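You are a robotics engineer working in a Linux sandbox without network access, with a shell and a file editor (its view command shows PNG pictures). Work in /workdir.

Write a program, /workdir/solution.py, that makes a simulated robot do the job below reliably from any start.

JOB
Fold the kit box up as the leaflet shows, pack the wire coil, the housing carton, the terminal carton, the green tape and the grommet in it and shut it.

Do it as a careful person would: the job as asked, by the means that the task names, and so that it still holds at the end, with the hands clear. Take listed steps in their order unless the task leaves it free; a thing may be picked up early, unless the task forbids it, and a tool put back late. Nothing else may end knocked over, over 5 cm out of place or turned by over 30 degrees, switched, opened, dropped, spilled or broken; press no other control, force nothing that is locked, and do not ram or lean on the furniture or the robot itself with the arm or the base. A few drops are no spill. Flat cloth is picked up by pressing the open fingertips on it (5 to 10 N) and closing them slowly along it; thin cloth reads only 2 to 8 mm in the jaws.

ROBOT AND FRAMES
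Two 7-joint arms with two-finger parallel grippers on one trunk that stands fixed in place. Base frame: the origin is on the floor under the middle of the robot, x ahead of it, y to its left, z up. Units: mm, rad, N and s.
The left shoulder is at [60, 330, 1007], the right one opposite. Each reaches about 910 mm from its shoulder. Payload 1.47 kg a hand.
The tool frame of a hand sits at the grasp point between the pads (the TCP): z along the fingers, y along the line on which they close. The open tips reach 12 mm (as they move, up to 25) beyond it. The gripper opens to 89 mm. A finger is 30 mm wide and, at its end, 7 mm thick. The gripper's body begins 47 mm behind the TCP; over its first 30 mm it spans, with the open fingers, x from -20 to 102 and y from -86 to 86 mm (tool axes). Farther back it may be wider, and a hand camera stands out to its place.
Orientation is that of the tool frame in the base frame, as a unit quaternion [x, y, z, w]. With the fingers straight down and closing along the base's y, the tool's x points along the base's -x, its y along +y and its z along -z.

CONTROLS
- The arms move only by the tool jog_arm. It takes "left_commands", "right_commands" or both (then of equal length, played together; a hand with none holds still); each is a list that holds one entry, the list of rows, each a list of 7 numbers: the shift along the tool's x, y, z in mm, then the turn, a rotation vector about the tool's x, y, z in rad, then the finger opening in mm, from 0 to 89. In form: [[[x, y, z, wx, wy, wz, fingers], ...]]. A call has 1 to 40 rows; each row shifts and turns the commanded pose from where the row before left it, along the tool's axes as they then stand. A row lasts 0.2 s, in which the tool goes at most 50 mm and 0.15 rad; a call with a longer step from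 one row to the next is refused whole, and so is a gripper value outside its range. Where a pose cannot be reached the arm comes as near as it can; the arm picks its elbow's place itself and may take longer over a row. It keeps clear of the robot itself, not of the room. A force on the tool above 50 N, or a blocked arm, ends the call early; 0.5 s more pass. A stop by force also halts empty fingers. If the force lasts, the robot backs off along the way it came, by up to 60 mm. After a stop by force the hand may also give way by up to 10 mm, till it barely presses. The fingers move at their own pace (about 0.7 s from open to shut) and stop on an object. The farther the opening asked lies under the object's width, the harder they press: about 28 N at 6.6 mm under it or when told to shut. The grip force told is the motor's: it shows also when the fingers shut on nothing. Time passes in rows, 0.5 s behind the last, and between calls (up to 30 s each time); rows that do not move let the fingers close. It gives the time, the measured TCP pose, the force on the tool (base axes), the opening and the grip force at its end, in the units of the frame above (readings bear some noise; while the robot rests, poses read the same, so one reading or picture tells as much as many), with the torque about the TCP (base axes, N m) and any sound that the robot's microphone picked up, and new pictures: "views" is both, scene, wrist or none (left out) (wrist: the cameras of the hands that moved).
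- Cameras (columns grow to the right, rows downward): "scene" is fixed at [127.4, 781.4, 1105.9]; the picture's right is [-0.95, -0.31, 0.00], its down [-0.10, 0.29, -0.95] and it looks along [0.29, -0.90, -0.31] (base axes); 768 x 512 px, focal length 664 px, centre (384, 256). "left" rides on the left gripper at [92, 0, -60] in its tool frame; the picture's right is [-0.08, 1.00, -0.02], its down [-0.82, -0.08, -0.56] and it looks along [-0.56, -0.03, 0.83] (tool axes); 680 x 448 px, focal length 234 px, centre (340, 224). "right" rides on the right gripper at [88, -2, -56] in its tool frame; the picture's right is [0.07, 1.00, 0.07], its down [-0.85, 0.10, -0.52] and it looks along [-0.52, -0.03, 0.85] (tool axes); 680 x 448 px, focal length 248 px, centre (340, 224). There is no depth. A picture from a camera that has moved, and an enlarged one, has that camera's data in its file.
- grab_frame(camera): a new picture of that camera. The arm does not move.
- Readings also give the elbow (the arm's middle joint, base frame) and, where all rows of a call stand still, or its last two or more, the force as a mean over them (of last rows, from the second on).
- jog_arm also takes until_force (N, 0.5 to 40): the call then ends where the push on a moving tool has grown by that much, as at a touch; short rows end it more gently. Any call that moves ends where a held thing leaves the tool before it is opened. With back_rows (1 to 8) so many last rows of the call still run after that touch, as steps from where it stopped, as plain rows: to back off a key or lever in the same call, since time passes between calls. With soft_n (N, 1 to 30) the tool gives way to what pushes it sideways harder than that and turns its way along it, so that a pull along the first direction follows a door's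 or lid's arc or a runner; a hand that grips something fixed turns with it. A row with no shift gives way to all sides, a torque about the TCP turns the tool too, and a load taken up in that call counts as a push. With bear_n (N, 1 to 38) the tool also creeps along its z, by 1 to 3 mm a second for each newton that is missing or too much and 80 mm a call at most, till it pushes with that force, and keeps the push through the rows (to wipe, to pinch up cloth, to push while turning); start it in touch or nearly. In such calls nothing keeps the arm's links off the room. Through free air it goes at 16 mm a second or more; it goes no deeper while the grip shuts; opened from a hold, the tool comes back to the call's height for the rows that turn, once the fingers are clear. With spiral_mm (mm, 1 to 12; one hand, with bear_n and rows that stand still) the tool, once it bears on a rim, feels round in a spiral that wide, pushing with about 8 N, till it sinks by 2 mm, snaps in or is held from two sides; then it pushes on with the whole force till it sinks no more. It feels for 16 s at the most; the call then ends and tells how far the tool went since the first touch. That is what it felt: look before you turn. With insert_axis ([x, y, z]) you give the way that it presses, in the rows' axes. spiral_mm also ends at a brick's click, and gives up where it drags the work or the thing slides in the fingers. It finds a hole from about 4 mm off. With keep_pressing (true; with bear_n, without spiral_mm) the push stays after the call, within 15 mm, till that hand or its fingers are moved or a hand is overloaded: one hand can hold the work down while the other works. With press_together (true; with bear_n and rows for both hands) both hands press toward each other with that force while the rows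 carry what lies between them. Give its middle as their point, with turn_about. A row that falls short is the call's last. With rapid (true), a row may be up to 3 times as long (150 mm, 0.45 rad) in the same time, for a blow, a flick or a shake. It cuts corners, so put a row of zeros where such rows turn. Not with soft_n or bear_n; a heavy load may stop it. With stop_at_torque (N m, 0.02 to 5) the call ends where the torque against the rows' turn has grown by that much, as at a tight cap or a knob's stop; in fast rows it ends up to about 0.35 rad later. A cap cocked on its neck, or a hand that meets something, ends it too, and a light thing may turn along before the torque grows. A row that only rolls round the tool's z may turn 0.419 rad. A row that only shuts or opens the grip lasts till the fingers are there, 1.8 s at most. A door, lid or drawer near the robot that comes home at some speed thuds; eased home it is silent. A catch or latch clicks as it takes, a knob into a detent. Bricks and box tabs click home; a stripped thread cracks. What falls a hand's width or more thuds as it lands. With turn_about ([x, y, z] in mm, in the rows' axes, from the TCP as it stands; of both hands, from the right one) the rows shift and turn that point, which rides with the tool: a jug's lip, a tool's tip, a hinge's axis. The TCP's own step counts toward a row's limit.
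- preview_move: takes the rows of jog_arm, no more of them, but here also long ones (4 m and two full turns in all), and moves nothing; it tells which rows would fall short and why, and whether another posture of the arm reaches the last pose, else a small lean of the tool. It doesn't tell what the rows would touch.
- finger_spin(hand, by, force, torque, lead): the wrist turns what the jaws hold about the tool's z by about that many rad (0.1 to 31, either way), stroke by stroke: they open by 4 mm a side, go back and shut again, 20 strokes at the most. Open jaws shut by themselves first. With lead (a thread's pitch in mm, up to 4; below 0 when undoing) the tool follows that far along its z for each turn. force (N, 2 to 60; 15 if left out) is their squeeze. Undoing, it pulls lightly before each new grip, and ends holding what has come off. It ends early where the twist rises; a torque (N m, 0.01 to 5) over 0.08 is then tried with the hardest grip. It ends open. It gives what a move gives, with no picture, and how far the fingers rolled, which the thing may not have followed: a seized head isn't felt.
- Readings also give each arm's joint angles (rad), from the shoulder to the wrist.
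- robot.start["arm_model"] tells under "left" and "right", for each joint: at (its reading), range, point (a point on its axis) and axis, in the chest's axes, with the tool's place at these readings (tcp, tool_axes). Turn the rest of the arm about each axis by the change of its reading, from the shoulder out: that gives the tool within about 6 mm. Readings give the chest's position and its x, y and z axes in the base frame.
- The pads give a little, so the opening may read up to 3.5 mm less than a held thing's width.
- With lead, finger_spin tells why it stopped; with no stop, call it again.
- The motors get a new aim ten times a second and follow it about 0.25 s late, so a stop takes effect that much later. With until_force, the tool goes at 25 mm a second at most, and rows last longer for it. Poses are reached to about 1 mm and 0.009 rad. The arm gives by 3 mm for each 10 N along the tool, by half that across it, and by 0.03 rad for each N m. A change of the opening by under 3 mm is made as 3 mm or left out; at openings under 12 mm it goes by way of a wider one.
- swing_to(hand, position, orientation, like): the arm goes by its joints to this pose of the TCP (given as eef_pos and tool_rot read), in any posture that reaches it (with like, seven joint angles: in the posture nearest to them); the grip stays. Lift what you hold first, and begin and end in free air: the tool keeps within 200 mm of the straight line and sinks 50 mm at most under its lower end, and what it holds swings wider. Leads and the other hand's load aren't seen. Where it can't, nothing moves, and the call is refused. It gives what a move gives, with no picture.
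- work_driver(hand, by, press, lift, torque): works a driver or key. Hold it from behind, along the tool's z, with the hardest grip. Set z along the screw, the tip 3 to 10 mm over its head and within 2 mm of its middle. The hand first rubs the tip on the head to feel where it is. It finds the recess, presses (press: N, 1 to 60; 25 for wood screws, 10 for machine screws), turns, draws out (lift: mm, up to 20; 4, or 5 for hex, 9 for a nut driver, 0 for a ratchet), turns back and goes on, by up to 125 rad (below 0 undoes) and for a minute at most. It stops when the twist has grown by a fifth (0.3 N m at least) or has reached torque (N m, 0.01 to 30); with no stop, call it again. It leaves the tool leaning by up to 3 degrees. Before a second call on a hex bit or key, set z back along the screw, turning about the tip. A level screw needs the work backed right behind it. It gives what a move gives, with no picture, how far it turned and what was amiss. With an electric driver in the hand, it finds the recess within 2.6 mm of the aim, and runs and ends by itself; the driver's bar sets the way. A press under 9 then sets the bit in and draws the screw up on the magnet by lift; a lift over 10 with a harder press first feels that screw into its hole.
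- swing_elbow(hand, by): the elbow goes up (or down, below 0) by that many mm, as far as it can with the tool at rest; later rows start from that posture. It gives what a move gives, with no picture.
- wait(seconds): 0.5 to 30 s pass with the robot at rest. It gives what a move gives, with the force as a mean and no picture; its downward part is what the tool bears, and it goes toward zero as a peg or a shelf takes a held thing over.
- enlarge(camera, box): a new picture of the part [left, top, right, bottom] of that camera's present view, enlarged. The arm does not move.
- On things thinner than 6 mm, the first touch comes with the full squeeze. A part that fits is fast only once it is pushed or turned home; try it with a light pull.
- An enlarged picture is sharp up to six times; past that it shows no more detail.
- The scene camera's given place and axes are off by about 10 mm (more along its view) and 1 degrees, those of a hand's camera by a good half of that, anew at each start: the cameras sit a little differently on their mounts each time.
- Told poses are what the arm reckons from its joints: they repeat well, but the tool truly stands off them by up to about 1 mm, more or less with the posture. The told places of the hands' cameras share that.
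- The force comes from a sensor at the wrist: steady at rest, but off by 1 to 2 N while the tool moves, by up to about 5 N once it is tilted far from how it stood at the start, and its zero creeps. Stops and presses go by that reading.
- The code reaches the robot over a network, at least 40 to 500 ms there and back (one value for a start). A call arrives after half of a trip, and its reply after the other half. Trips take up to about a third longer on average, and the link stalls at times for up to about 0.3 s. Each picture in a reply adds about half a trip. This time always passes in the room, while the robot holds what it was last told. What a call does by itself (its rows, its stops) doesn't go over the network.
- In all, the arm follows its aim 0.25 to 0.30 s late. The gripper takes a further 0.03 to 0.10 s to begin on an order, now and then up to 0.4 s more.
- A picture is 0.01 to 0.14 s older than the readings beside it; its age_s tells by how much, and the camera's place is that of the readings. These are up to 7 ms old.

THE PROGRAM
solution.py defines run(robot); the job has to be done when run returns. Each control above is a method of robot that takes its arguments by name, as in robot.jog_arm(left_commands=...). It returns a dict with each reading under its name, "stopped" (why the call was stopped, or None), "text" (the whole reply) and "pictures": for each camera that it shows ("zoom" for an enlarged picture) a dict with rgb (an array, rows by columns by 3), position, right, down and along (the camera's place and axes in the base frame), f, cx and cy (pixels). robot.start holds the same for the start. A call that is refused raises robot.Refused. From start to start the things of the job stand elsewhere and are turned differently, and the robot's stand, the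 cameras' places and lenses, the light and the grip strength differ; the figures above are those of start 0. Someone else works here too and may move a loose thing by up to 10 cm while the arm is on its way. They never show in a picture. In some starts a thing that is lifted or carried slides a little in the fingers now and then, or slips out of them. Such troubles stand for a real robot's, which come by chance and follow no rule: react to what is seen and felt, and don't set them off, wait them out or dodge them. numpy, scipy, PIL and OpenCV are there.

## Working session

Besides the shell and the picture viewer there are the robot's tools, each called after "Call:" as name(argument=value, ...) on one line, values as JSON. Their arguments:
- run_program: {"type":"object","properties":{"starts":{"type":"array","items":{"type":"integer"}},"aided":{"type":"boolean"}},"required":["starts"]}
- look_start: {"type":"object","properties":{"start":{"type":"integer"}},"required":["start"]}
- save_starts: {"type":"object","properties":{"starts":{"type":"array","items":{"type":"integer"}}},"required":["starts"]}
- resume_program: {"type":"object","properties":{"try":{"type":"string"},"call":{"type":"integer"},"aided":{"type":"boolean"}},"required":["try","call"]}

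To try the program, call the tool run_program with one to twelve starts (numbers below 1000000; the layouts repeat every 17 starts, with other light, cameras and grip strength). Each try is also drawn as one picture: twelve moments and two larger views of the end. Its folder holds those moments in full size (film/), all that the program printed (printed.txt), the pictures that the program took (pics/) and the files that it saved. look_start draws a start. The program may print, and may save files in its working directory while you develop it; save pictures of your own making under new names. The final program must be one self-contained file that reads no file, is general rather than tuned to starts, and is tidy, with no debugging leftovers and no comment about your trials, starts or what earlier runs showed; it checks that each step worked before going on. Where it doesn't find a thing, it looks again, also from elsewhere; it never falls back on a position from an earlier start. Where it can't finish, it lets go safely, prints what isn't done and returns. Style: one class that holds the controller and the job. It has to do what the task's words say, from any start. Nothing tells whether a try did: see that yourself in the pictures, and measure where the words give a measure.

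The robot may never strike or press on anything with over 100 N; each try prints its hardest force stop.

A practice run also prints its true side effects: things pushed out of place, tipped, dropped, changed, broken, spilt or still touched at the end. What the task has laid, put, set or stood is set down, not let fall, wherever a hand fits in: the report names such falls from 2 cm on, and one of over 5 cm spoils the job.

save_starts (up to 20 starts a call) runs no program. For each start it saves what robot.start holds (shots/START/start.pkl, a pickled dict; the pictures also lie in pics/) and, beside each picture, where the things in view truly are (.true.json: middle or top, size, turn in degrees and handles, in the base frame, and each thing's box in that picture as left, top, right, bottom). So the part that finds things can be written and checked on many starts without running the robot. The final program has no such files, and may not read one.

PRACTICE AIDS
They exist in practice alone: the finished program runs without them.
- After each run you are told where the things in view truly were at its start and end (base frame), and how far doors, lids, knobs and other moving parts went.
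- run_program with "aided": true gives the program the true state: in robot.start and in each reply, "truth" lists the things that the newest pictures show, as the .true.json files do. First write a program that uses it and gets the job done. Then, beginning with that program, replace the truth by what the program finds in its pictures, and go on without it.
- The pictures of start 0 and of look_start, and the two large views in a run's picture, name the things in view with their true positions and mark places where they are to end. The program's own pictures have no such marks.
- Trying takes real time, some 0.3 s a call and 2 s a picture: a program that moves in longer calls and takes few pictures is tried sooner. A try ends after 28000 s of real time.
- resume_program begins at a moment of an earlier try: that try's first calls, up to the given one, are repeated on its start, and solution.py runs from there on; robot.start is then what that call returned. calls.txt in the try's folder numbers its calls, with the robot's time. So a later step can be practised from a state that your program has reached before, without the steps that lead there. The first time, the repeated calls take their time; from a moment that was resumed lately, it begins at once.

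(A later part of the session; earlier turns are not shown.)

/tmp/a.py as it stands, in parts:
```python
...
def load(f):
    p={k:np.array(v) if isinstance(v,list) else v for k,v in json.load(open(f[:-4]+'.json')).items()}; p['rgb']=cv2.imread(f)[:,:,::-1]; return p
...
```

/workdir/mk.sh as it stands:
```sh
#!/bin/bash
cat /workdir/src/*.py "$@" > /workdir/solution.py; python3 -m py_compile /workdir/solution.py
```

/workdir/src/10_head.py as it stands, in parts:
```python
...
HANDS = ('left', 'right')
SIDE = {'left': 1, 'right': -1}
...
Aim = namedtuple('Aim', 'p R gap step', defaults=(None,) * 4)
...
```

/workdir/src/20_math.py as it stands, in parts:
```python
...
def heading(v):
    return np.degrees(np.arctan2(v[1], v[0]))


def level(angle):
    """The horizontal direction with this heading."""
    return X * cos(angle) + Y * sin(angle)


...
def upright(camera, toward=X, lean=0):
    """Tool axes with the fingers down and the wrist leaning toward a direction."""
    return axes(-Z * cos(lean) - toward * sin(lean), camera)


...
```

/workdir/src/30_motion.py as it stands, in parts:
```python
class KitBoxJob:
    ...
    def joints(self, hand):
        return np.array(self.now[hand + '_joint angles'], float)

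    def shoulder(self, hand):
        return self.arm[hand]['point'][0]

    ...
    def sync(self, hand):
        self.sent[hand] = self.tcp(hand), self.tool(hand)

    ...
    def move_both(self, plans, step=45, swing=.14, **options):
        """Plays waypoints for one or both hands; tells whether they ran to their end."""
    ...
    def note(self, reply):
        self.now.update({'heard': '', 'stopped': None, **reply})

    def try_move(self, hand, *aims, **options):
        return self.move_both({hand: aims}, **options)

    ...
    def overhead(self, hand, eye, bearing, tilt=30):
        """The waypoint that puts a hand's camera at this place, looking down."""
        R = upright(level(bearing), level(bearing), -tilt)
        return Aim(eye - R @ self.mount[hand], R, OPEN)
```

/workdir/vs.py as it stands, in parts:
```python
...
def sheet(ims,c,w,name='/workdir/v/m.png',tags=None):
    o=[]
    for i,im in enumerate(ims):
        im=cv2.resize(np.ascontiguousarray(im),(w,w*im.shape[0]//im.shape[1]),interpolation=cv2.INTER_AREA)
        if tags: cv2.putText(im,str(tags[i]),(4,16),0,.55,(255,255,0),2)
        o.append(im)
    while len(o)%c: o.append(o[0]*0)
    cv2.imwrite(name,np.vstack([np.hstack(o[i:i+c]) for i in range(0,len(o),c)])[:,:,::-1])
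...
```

```bash
cd /workdir && cat exp/survey.py && for s in 18 24 25; do echo == $s; cat runs/049_start$s/printed.txt | cut -c1-260 | head -30; head -30 runs/049_start$s/calls.txt | cut -c1-200; done; ls runs/049_start24
```

```text
import pickle
np.set_printoptions(precision=1, suppress=True, linewidth=200)
def run(robot):
    j=KitBoxJob(robot); out=[]; T={t['name']:t for t in robot.start['truth']}
    g0=robot.grab_frame
    def gf(**k):
        r=g0(**k); T.update({t['name']:t for t in r['truth']}); return r
    robot.grab_frame=gf
    def snap(h,tag):
        v=j.photo(h); v['tag']=tag; v['truth']=dict(T); out.append(v)
    def go(plans):
        if not j.move_both(plans): print('STOP',j.now['stopped'],[l for l in j.now['text'].split('\n') if 'reach' in l])
    snap('left','start'); snap('right','start')
    go({h:[Aim(np.array([310,200*SIDE[h],1090.]),upright(-X))] for h in HANDS})
    for h in HANDS: snap(h,'near')
    go({h:[j.overhead(h,np.array([570,300*SIDE[h],1190.]),0)] for h in HANDS})
    for h in HANDS: snap(h,'far')
    park={h:Aim(np.array([400,400*SIDE[h],1070.]),upright(X)) for h in HANDS}
    go({h:[park[h]] for h in HANDS})
    for h in HANDS:
        b=T['kit box']; c=np.array(b['centre'])+level(b['yaw']+90)*85
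        a=heading(c-j.shoulder(h))
        for k,(da,z,tl) in enumerate(((0,400,30),(85,300,20),(-85,300,20))):
            go({h:[j.overhead(h,c+Z*z+level(a+da)*(30-tl)*5,a+da,tl)]}); snap(h,'cal%d'%k)
        go({h:[park[h]]})
    for n in ('wire coil','housing carton','terminal carton','green tape','grommet'):
        c=np.array(T[n]['centre']); h='left' if c[1]>0 else 'right'; a=heading(c-j.shoulder(h)); c[2]=740
        tl=np.interp(np.linalg.norm((c-j.shoulder(h))[:2]),[350,550],[5,30]); e=c+level(a)*((30-tl)*3-20)
        go({h:[j.overhead(h,e+Z*330,a,tl),j.overhead(h,e+Z*220,a,tl)]}); snap(h,'top '+n)
        if np.linalg.norm(np.array(T[n]['centre'])[:2]-c[:2])>5: print('MOVED',n,c,T[n]['centre'])
        go({h:[j.overhead(h,e+Z*330,a,tl),park[h]]})
    pickle.dump(out,open('survey.pkl','wb'))
== 18
STOP stopped in row 8 (right hand): the arm was blocked (forearm on something outside); the commanded pose is now the measured one []
STOP stopped in row 9 (right hand): the arm was blocked (forearm on something outside); the commanded pose is now the measured one []
STOP stopped in row 6 (right hand): the arm was blocked; the commanded pose is now the measured one []
STOP stopped in row 2 (right hand): the arm was blocked; the commanded pose is now the measured one []
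STOP stopped in row 2 (right hand): the arm was blocked; the commanded pose is now the measured one []
STOP stopped in row 3 (right hand): the arm was blocked; the commanded pose is now the measured one []
STOP stopped in row 3 (right hand): the arm was blocked; the commanded pose is now the measured one []
1 0.2 s grab_frame
2 0.4 s grab_frame
3 2.4 s jog_arm
4 2.5 s grab_frame
5 2.7 s grab_frame
6 8.0 s jog_arm
7 8.2 s grab_frame
8 8.3 s grab_frame
9 9.9 s jog_arm
10 13.1 s jog_arm
11 13.2 s grab_frame
12 17.0 s jog_arm
13 17.1 s grab_frame
14 22.4 s jog_arm
15 22.5 s grab_frame
16 26.6 s jog_arm
17 29.2 s jog_arm
18 29.4 s grab_frame
19 32.3 s jog_arm
20 32.4 s grab_frame
21 37.5 s jog_arm
22 37.6 s grab_frame
23 40.7 s jog_arm
24 44.1 s jog_arm
25 44.2 s grab_frame
26 46.0 s jog_arm
27 47.0 s jog_arm
28 47.1 s grab_frame
29 49.0 s jog_arm
30 50.6 s jog_arm
== 24
STOP stopped in row 11 (right hand): the arm was blocked (forearm on something outside); the commanded pose is now the measured one []
STOP stopped in row 11 (right hand): the arm was blocked (forearm on something outside); the commanded pose is now the measured one []
STOP stopped in row 3 (right hand): the arm was blocked (forearm on something outside); the commanded pose is now the measured one []
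STOP stopped in row 6 (right hand): the arm was blocked; the commanded pose is now the measured one []
STOP stopped in row 2 (right hand): the arm was blocked; the commanded pose is now the measured one []
STOP stopped in row 2 (right hand): the arm was blocked (forearm on something outside); the commanded pose is now the measured one []
1 0.3 s grab_frame
2 1.0 s grab_frame
3 3.0 s jog_arm
4 3.5 s grab_frame
5 4.2 s grab_frame
6 9.9 s jog_arm
7 10.4 s grab_frame
8 11.1 s grab_frame
9 13.3 s jog_arm
10 16.8 s jog_arm
11 17.4 s grab_frame
12 21.6 s jog_arm
13 22.1 s grab_frame
14 27.7 s jog_arm
15 28.1 s grab_frame
16 32.4 s jog_arm
17 36.3 s jog_arm
18 36.8 s grab_frame
19 41.0 s jog_arm
20 41.4 s grab_frame
21 47.0 s jog_arm
22 47.4 s grab_frame
23 51.7 s jog_arm
24 54.7 s jog_arm
25 55.2 s grab_frame
26 58.7 s jog_arm
27 61.5 s jog_arm
28 62.0 s grab_frame
29 65.2 s jog_arm
30 68.7 s jog_arm
== 25
STOP stopped in row 3 (right hand): the arm was blocked (forearm on something outside); the commanded pose is now the measured one []
STOP stopped in row 4 (right hand): the arm was blocked (forearm on something outside); the commanded pose is now the measured one []
1 0.1 s grab_frame
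2 0.5 s grab_frame
3 2.2 s jog_arm
4 2.4 s grab_frame
5 2.8 s grab_frame
6 5.0 s jog_arm
7 5.2 s grab_frame
8 5.6 s grab_frame
9 7.8 s jog_arm
10 12.0 s jog_arm
11 12.2 s grab_frame
12 15.3 s jog_arm
13 15.6 s grab_frame
14 20.9 s jog_arm
15 21.1 s grab_frame
16 25.0 s jog_arm
17 28.9 s jog_arm
18 29.2 s grab_frame
19 32.4 s jog_arm
20 32.6 s grab_frame
21 37.9 s jog_arm
22 38.1 s grab_frame
23 41.8 s jog_arm
24 45.5 s jog_arm
25 45.8 s grab_frame
26 48.9 s jog_arm
27 51.2 s jog_arm
28 51.5 s grab_frame
29 54.7 s jog_arm
30 57.1 s jog_arm
calls.txt
film
film.png
pics
printed.txt
solution.py
survey.pkl
```

View /workdir/runs/049_start24/film.png

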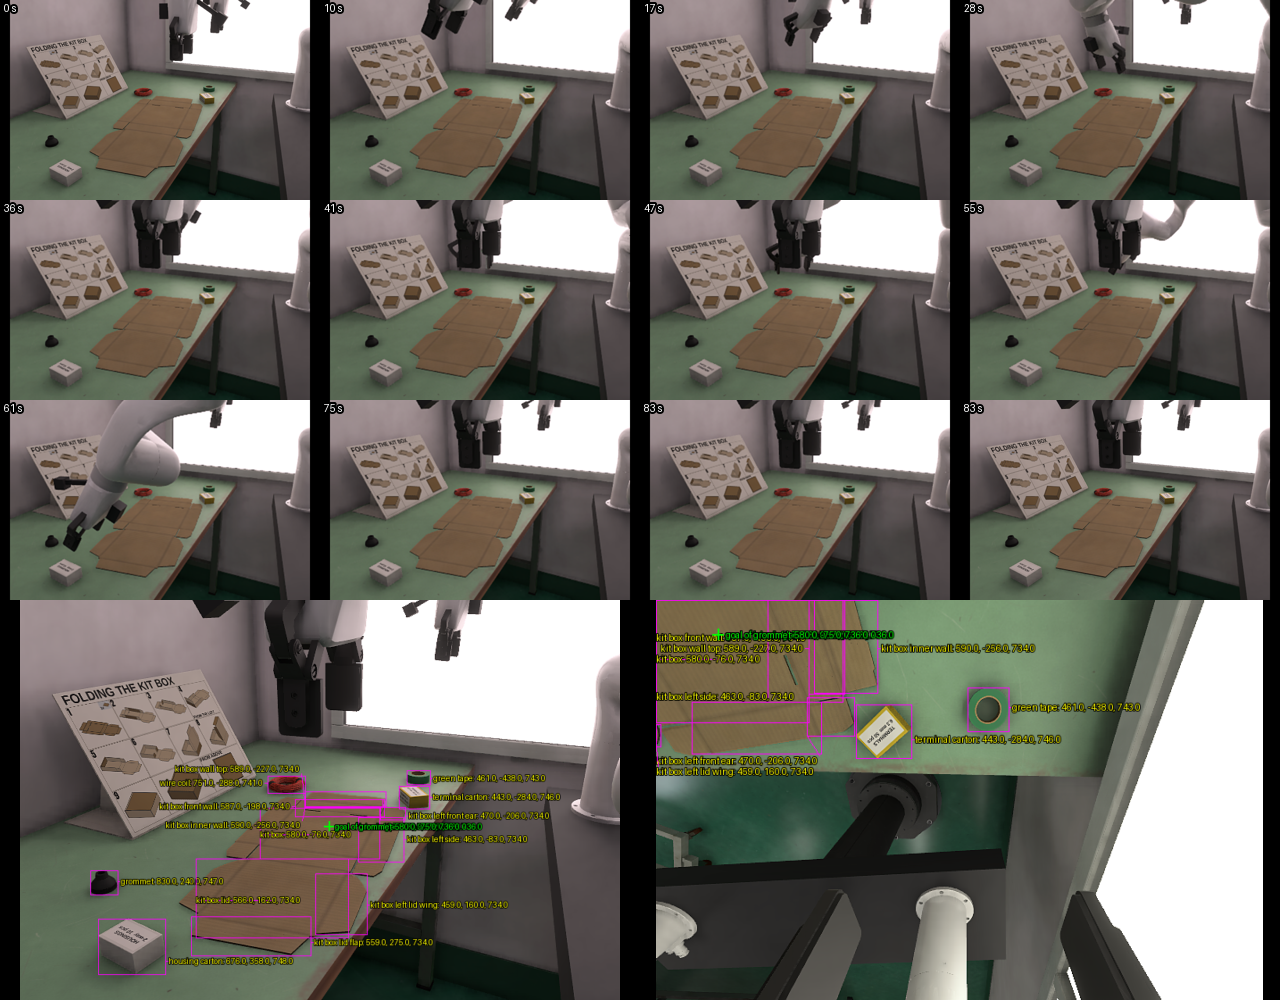

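View /workdir/v/layouts.png

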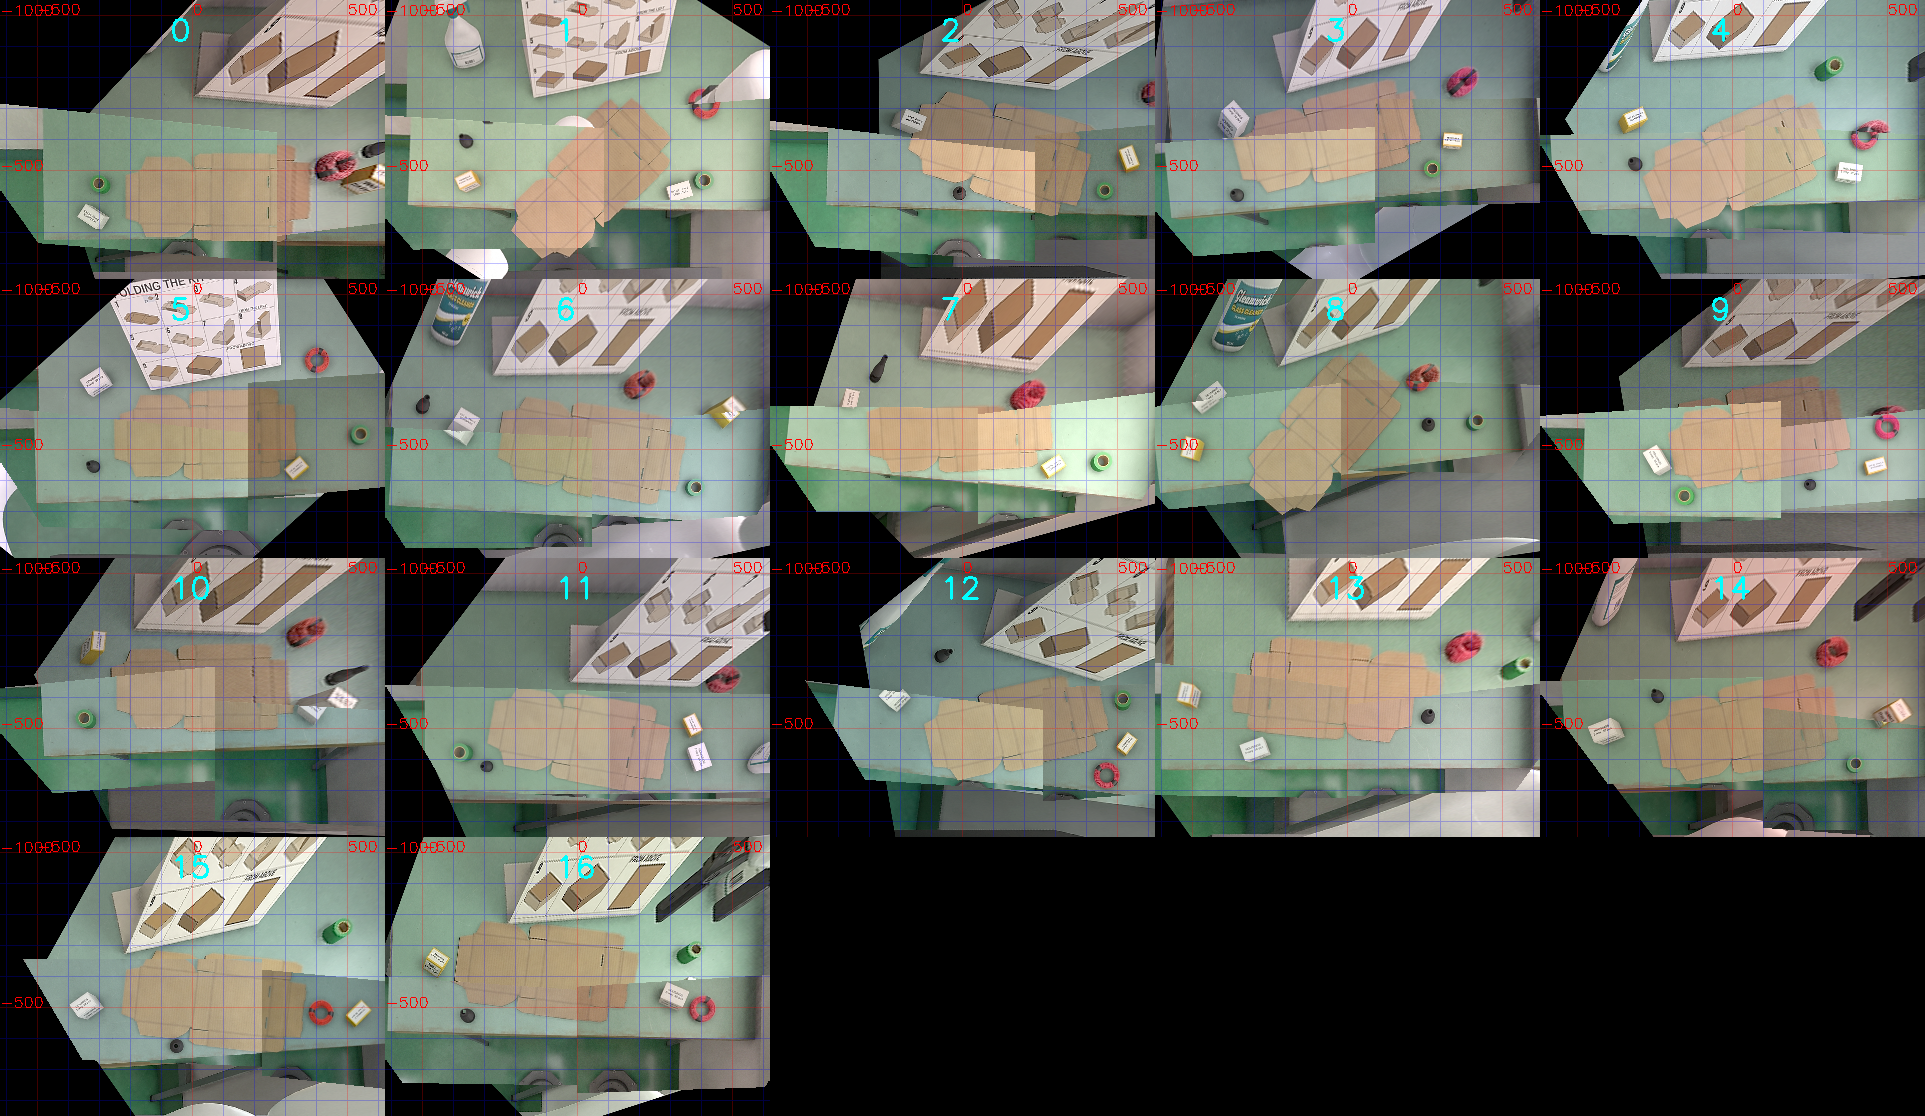

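```bash
cd /workdir && cat > exp/elbow.py <<'EOF'

np.set_printoptions(precision=1, suppress=True, linewidth=200)
def run(robot):
    j=KitBoxJob(robot); T={t['name']:t for t in robot.start['truth']}
    h='right'
    def show(tag): print(tag,j.joints(h),np.array(j.now[h+'_elbow']).round(),'t%.0f'%j.now['time_s'],j.now.get('stopped') or '')
    def go(a,tag):
        j.try_move(h,a); show(tag)
    def up():
        j.note(robot.swing_elbow(hand=h,by=300)); j.sync(h); show('  up')
    show('start')
    j.move_both({k:[Aim(np.array([310,200*SIDE[k],1090.]),upright(-X))] for k in HANDS}); show('near'); up()
    j.move_both({k:[j.overhead(k,np.array([570,300*SIDE[k],1190.]),0)] for k in HANDS}); show('far'); up()
    park={k:Aim(np.array([400,400*SIDE[k],1070.]),upright(X)) for k in HANDS}
    j.move_both({k:[park[k]] for k in HANDS}); show('park'); up()
    b=T['kit box']; c=np.array(b['centre'])+level(b['yaw']+90)*85
    a=heading(c-j.shoulder(h))
    for k,(da,z,tl) in enumerate(((0,400,30),(85,300,20),(-85,300,20))):
        go(j.overhead(h,c+Z*z+level(a+da)*(30-tl)*5,a+da,tl),'cal%d'%k); up()
    go(park[h],'park')
    for az in (45,90,135,160,90,0,-45,-90,-135,-160,-90,0):
        go(Aim(np.array([500,-200,1000.]),upright(level(az))),'az%d'%az)
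EOF
./mk.sh exp/elbow.py
```

```text
(no output)
```

Call:
run_program(starts=[24,25], aided=true)

```text
start 24: the program ran to its end; ended at 65 s after 25 calls; force stops 0; side effects: none; picture: runs/050_start24/film.png
truly, at the start (base frame, mm): kit box middle [580.0, -76.0, 734.0], turned 3.0 degrees; wire coil middle [751.0, -288.0, 741.0]; kit box inside top [580.0, -75.0, 736.0], turned 3.0 degrees; housing carton middle [676.0, 358.0, 748.0], turned -13.0 degrees; terminal carton middle [443.0, -284.0, 746.0], turned 124.0 degrees; green tape middle [461.0, -438.0, 743.0], turned -103.0 degrees; grommet middle [830.0, 240.0, 747.0], turned -85.0 degrees; kit box left lid wing middle [459.0, 160.0, 734.0], turned to 0.0 degrees (shut 90.0, open 0.0); kit box left back ear middle [456.0, 38.0, 734.0], turned to 0.0 degrees (shut 90.0, open 0.0); kit box lid middle [566.0, 162.0, 734.0], turned to 0.0 degrees (shut 90.0, open 0.0); kit box left front ear middle [470.0, -206.0, 734.0], turned to -0.0 degrees (shut 90.0, open 0.0); kit box back wall middle [573.0, 46.0, 734.0], turned to -0.0 degrees (shut 90.0, open 0.0); kit box lid flap middle [559.0, 275.0, 734.0], turned to 0.0 degrees (shut 90.0, open 0.0); kit box left side middle [463.0, -83.0, 734.0], turned to 0.0 degrees (shut 90.0, open 0.0); kit box front wall middle [587.0, -198.0, 734.0], turned to -0.0 degrees (shut 90.0, open 0.0); kit box wall top middle [589.0, -227.0, 734.0], turned to -0.0 degrees (shut 90.0, open 0.0)
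truly, at the end (base frame, mm): kit box middle [580.0, -76.0, 734.0], turned 3.0 degrees; wire coil middle [751.0, -288.0, 741.0]; kit box inside top [580.0, -75.0, 736.0], turned 3.0 degrees; housing carton middle [676.0, 358.0, 748.0], turned -13.0 degrees; terminal carton middle [443.0, -284.0, 746.0], turned 124.0 degrees; green tape middle [461.0, -438.0, 743.0], turned -103.0 degrees; grommet middle [830.0, 240.0, 747.0], turned -85.0 degrees; kit box left front ear middle [470.0, -206.0, 734.0], turned to -0.0 degrees (shut 90.0, open 0.0); kit box front wall middle [587.0, -198.0, 734.0], turned to -0.0 degrees (shut 90.0, open 0.0); kit box wall top middle [589.0, -227.0, 734.0], turned to -0.0 degrees (shut 90.0, open 0.0); kit box inner wall middle [590.0, -256.0, 734.0], turned to 0.0 degrees (shut 90.0, open 0.0); kit box left side middle [463.0, -83.0, 734.0], turned to 0.0 degrees (shut 90.0, open 0.0); kit box right front ear middle [704.0, -192.0, 734.0], turned to -0.0 degrees (shut 90.0, open 0.0); kit box right side middle [697.0, -69.0, 734.0], turned to 0.0 degrees (shut 90.0, open 0.0); kit box left back ear middle [456.0, 38.0, 734.0], turned to 0.0 degrees (shut 90.0, open 0.0); kit box back wall middle [573.0, 46.0, 734.0], turned to -0.0 degrees (shut 90.0, open 0.0)
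truly, parts that move: kit box left lid wing turns from 90 (shut) to 0 (open) degrees: 0 at the start, 0 to 0 on the way, 0 at the end; kit box left back ear turns from 90 (shut) to 0 (open) degrees: 0 at the start, 0 to 0 on the way, 0 at the end; kit box lid turns from 90 (shut) to 0 (open) degrees: 0 at the start, 0 to 0 on the way, 0 at the end; kit box left front ear turns from 90 (shut) to 0 (open) degrees: -0 at the start, -0 to -0 on the way, -0 at the end; kit box back wall turns from 90 (shut) to 0 (open) degrees: -0 at the start, -0 to -0 on the way, -0 at the end; kit box lid flap turns from 90 (shut) to 0 (open) degrees: 0 at the start, 0 to 0 on the way, 0 at the end; kit box left side turns from 90 (shut) to 0 (open) degrees: 0 at the start, 0 to 0 on the way, 0 at the end; kit box front wall turns from 90 (shut) to 0 (open) degrees: -0 at the start, -0 to -0 on the way, -0 at the end
start [ 1.1 -0.5 -0.6  2.2 -0.3  1.4 -2.5] [  43. -440. 1283.] t0 
near [ 1.1 -0.7 -0.4  2.3 -0.3  1.6 -2.3] [   3. -484. 1255.] t2 
  up [ 1.  -0.7 -0.3  2.3 -0.2  1.6 -2.4] [ -12. -468. 1261.] t3 
far [ 0.1 -0.4 -0.   2.3 -0.1  0.8  0.1] [ -15. -340. 1295.] t9 
  up [ 0.1 -0.4 -0.   2.3 -0.1  0.8  0.1] [ -15. -340. 1295.] t10 
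park [ 0.  -0.5 -0.2  2.2 -0.1  1.4 -0.1] [ -23. -344. 1293.] t12 
  up [ 0.  -0.5 -0.2  2.2 -0.1  1.4 -0.1] [ -22. -344. 1293.] t13 
cal0 [ 0.4 -0.   0.2  2.1 -0.   0.6  0. ] [  93. -305. 1302.] t17 
  up [ 0.4 -0.   0.2  2.1 -0.   0.6  0. ] [  92. -305. 1302.] t18 
cal1 [ 0.2  0.5  0.3  1.5  0.2  1.2 -1.7] [ 242. -277. 1237.] t21 
  up [ 0.2  0.5  0.3  1.5  0.2  1.2 -1.7] [ 241. -277. 1237.] t22 
cal2 [ 1.   0.6 -0.4  1.4 -0.2  1.2  1.6] [ 188. -173. 1225.] t28 
  up [ 1.   0.6 -0.4  1.4 -0.2  1.2  1.6] [ 188. -173. 1225.] t29 
park [ 0.7 -0.6 -0.7  2.2 -0.4  1.5  0.2] [ -22. -452. 1266.] t32 
az45 [ 1.2 -0.1 -0.9  2.  -0.1  1.2 -0.4] [ 100. -339. 1302.] t36 
az90 [ 1.2 -0.1 -0.9  2.  -0.1  1.2 -1.2] [ 100. -340. 1302.] t38 
az135 [ 1.3 -0.1 -1.   2.  -0.1  1.2 -2. ] [ 102. -344. 1301.] t41 
az160 [ 1.3 -0.1 -1.   2.  -0.1  1.2 -2.4] [ 102. -345. 1301.] t42 
az90 [ 1.2 -0.1 -0.9  2.  -0.1  1.2 -1.2] [ 100. -339. 1302.] t45 
az0 [ 1.1 -0.1 -0.8  2.  -0.1  1.2  0.3] [  99. -336. 1302.] t49 
az-45 [ 1.  -0.1 -0.7  2.  -0.1  1.2  1.1] [  98. -335. 1302.] t51 
az-90 [ 1.  -0.1 -0.7  2.  -0.   1.2  1.9] [  98. -332. 1302.] t53 
az-135 [ 0.9 -0.1 -0.6  2.  -0.   1.2  2.7] [  97. -331. 1302.] t55 
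az-160 [-1.3 -0.5  1.4  2.   0.5  1.3  2.7] [  74. -195. 1272.] t59 
az-90 [-1.1 -0.2  1.3  2.   0.2  1.2  1.7] [  81. -266. 1297.] t62 
az0 [-0.8 -0.1  1.   2.   0.1  1.2  0.2] [  88. -295. 1301.] t65

start 25: the program ran to its end; ended at 62 s after 25 calls; force stops 0; side effects: none; picture: runs/050_start25/film.png
truly, at the start (base frame, mm): kit box middle [621.0, 25.0, 740.0], turned 50.0 degrees; wire coil middle [732.0, -230.0, 748.0]; kit box inside top [619.0, 26.0, 742.0], turned 50.0 degrees; housing carton middle [656.0, 462.0, 753.0], turned -53.0 degrees; terminal carton middle [494.0, 496.0, 752.0], turned 165.0 degrees; green tape middle [592.0, -418.0, 748.0], turned -101.0 degrees; grommet middle [584.0, -265.0, 753.0], turned -11.0 degrees; kit box lid middle [438.0, 180.0, 740.0], turned to -0.0 degrees (shut 90.0, open 0.0); kit box left lid wing middle [366.0, 100.0, 740.0], turned to 0.0 degrees (shut 90.0, open 0.0); kit box back wall middle [528.0, 104.0, 740.0], turned to -0.0 degrees (shut 90.0, open 0.0); kit box lid flap middle [353.0, 252.0, 740.0], turned to 0.0 degrees (shut 90.0, open 0.0); kit box right lid wing middle [505.0, 263.0, 740.0], turned to 0.0 degrees (shut 90.0, open 0.0); kit box left back ear middle [452.0, 14.0, 740.0], turned to 0.0 degrees (shut 90.0, open 0.0); kit box right back ear middle [604.0, 193.0, 740.0], turned to 0.0 degrees (shut 90.0, open 0.0); kit box left side middle [545.0, -65.0, 740.0], turned to 0.0 degrees (shut 90.0, open 0.0); kit box right side middle [697.0, 114.0, 740.0], turned to 0.0 degrees (shut 90.0, open 0.0)
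truly, at the end (base frame, mm): kit box middle [621.0, 25.0, 740.0], turned 50.0 degrees; wire coil middle [732.0, -230.0, 748.0]; kit box inside top [619.0, 26.0, 742.0], turned 50.0 degrees; housing carton middle [656.0, 462.0, 753.0], turned -53.0 degrees; terminal carton middle [494.0, 496.0, 752.0], turned 165.0 degrees; green tape middle [592.0, -418.0, 748.0], turned -101.0 degrees; grommet middle [584.0, -265.0, 753.0], turned -11.0 degrees; kit box left side middle [545.0, -65.0, 740.0], turned to 0.0 degrees (shut 90.0, open 0.0); kit box left front ear middle [638.0, -144.0, 740.0], turned to -0.0 degrees (shut 90.0, open 0.0); kit box left back ear middle [452.0, 14.0, 740.0], turned to 0.0 degrees (shut 90.0, open 0.0); kit box lid flap middle [353.0, 252.0, 740.0], turned to 0.0 degrees (shut 90.0, open 0.0); kit box front wall middle [714.0, -55.0, 740.0], turned to -0.0 degrees (shut 90.0, open 0.0); kit box wall top middle [736.0, -73.0, 740.0], turned to -0.0 degrees (shut 90.0, open 0.0); kit box right lid wing middle [505.0, 263.0, 740.0], turned to 0.0 degrees (shut 90.0, open 0.0); kit box inner wall middle [758.0, -92.0, 740.0], turned to -0.0 degrees (shut 90.0, open 0.0); kit box lid middle [438.0, 180.0, 740.0], turned to -0.0 degrees (shut 90.0, open 0.0)
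truly, parts that move: kit box lid turns from 90 (shut) to 0 (open) degrees: -0 at the start, -0 to -0 on the way, -0 at the end; kit box left lid wing turns from 90 (shut) to 0 (open) degrees: 0 at the start, 0 to 0 on the way, 0 at the end; kit box back wall turns from 90 (shut) to 0 (open) degrees: -0 at the start, -0 to -0 on the way, -0 at the end; kit box lid flap turns from 90 (shut) to 0 (open) degrees: 0 at the start, 0 to 0 on the way, 0 at the end; kit box right lid wing turns from 90 (shut) to 0 (open) degrees: 0 at the start, 0 to 0 on the way, 0 at the end; kit box left back ear turns from 90 (shut) to 0 (open) degrees: 0 at the start, 0 to 0 on the way, 0 at the end; kit box right back ear turns from 90 (shut) to 0 (open) degrees: 0 at the start, 0 to 0 on the way, 0 at the end; kit box left side turns from 90 (shut) to 0 (open) degrees: 0 at the start, 0 to 0 on the way, 0 at the end
start [ 1.6 -0.7 -0.9  2.1 -0.5  1.5 -2.3] [ 101. -491. 1254.] t0 
near [ 1.5 -0.9 -0.6  2.2 -0.4  1.7 -2.1] [  66. -530. 1228.] t2 
  up [ 1.4 -0.9 -0.6  2.2 -0.4  1.7 -2.2] [  57. -524. 1232.] t3 stopped (right hand): the arm was blocked; the commanded pose is now the measured one
far [ 1.4 -0.8 -0.6  2.2 -0.4  1.6 -2.1] [  60. -512. 1243.] t5 stopped in row 2 (right hand): the arm was blocked (forearm on something outside); the commanded pose is now the measured one
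  up [ 1.  -0.7 -0.3  2.2 -0.2  1.5 -2.4] [  -5. -457. 1268.] t6 
park [ 0.1 -0.5 -0.2  2.2 -0.1  1.4 -0.1] [ -22. -346. 1293.] t11 
  up [ 0.1 -0.5 -0.2  2.2 -0.1  1.4 -0.1] [ -22. -346. 1293.] t12 
cal0 [ 0.4  0.   0.2  2.  -0.   0.6  0. ] [ 107. -293. 1299.] t16 
  up [ 0.4  0.   0.2  2.  -0.   0.6  0. ] [ 107. -293. 1299.] t17 
cal1 [ 0.3  0.7  0.4  1.2  0.1  1.3 -1.6] [ 264. -252. 1209.] t21 
  up [ 0.3  0.7  0.4  1.2  0.1  1.3 -1.6] [ 264. -252. 1209.] t22 
cal2 [ 1.   0.7 -0.3  1.2 -0.2  1.3  1.6] [ 184. -148. 1207.] t27 
  up [ 1.   0.7 -0.3  1.2 -0.2  1.3  1.6] [ 185. -149. 1207.] t28 
park [ 0.8 -0.7 -0.7  2.2 -0.4  1.5  0.2] [ -21. -457. 1264.] t32 
az45 [ 1.2 -0.1 -0.9  2.  -0.1  1.2 -0.4] [ 101. -337. 1302.] t34 
az90 [ 1.2 -0.1 -0.9  2.  -0.1  1.2 -1.2] [ 101. -339. 1302.] t37 
az135 [ 1.4 -0.1 -1.   2.  -0.1  1.2 -2. ] [ 103. -346. 1301.] t39 
az160 [ 1.4 -0.1 -1.1  2.  -0.1  1.2 -2.4] [ 103. -347. 1301.] t41 
az90 [ 1.2 -0.1 -0.9  2.  -0.1  1.2 -1.2] [ 100. -340. 1302.] t43 
az0 [ 1.1 -0.1 -0.8  2.  -0.1  1.2  0.3] [  99. -338. 1302.] t46 
az-45 [ 1.1 -0.1 -0.7  2.  -0.1  1.2  1.1] [  99. -334. 1302.] t48 
az-90 [ 1.  -0.1 -0.7  2.  -0.   1.2  1.9] [  97. -333. 1302.] t50 
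az-135 [ 0.9 -0.1 -0.6  2.  -0.   1.2  2.7] [  97. -331. 1302.] t52 
az-160 [-1.3 -0.5  1.4  2.   0.5  1.3  2.7] [  74. -202. 1275.] t56 
az-90 [-1.  -0.2  1.2  2.   0.2  1.2  1.7] [  82. -270. 1298.] t58 
az0 [-0.8 -0.1  1.   2.   0.1  1.2  0.2] [  88. -295. 1301.] t62
```

```bash
cd /workdir
cat vs.py tab.py; cat > t1.py <<'EOF'
import pickle,numpy as np
from vs import sheet
V=pickle.load(open('runs/049_start19/survey.pkl','rb'))
print([(v['hand'],v['tag']) for v in V])
sheet([v['rgb'] for v in V[2:14]],3,600)
EOF
python3 t1.py
```

```text
import pickle,sys,cv2,numpy as np
def sheet(ims,c,w,name='/workdir/v/m.png',tags=None):
    o=[]
    for i,im in enumerate(ims):
        im=cv2.resize(np.ascontiguousarray(im),(w,w*im.shape[0]//im.shape[1]),interpolation=cv2.INTER_AREA)
        if tags: cv2.putText(im,str(tags[i]),(4,16),0,.55,(255,255,0),2)
        o.append(im)
    while len(o)%c: o.append(o[0]*0)
    cv2.imwrite(name,np.vstack([np.hstack(o[i:i+c]) for i in range(0,len(o),c)])[:,:,::-1])
if __name__=='__main__':
    V=pickle.load(open(sys.argv[1],'rb'))[1:]
    sheet([v['rgb'] for v in V],4,460,tags=[v['hand'][0]+' '+v['tag'] for v in V])
import json,sys,glob,os,pickle
def truth(s):
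    d={}
    for f in glob.glob(f'/workdir/shots/{s}/pics/*.true.json'):
        for t in json.load(open(f))['things']: d[t['name']]=t
    return d
if __name__=='__main__':
  S=sorted(map(int,os.listdir('shots')),key=lambda s:(s%17,s))
  for s in S:
    d=truth(s); b=d.get('kit box')
    o='%2d box %s'%(s,'%d,%d,%d y%d'%(*b['centre'],b['yaw']) if b else '-')
    for k in ('wire coil','housing carton','terminal carton','green tape','grommet'):
        t=d.get(k); o+=' |'+(' %d,%d %s'%(*t['centre'][:2],'x'.join('%d'%a for a in t.get('size',[])))+(' T%d'%t['tilt'] if t.get('tilt') else '') if t else ' -')
    print(o,[k for k in d if not k.startswith('kit') and k not in('wire coil','housing carton','terminal carton','green tape','grommet')] or '')
[('left', 'start'), ('right', 'start'), ('left', 'near'), ('right', 'near'), ('left', 'far'), ('right', 'far'), ('left', 'cal0'), ('left', 'cal1'), ('left', 'cal2'), ('right', 'cal0'), ('right', 'cal1'), ('right', 'cal2'), ('right', 'top wire coil'), ('left', 'top housing carton'), ('right', 'top terminal carton'), ('right', 'top green tape'), ('left', 'top grommet')]
```

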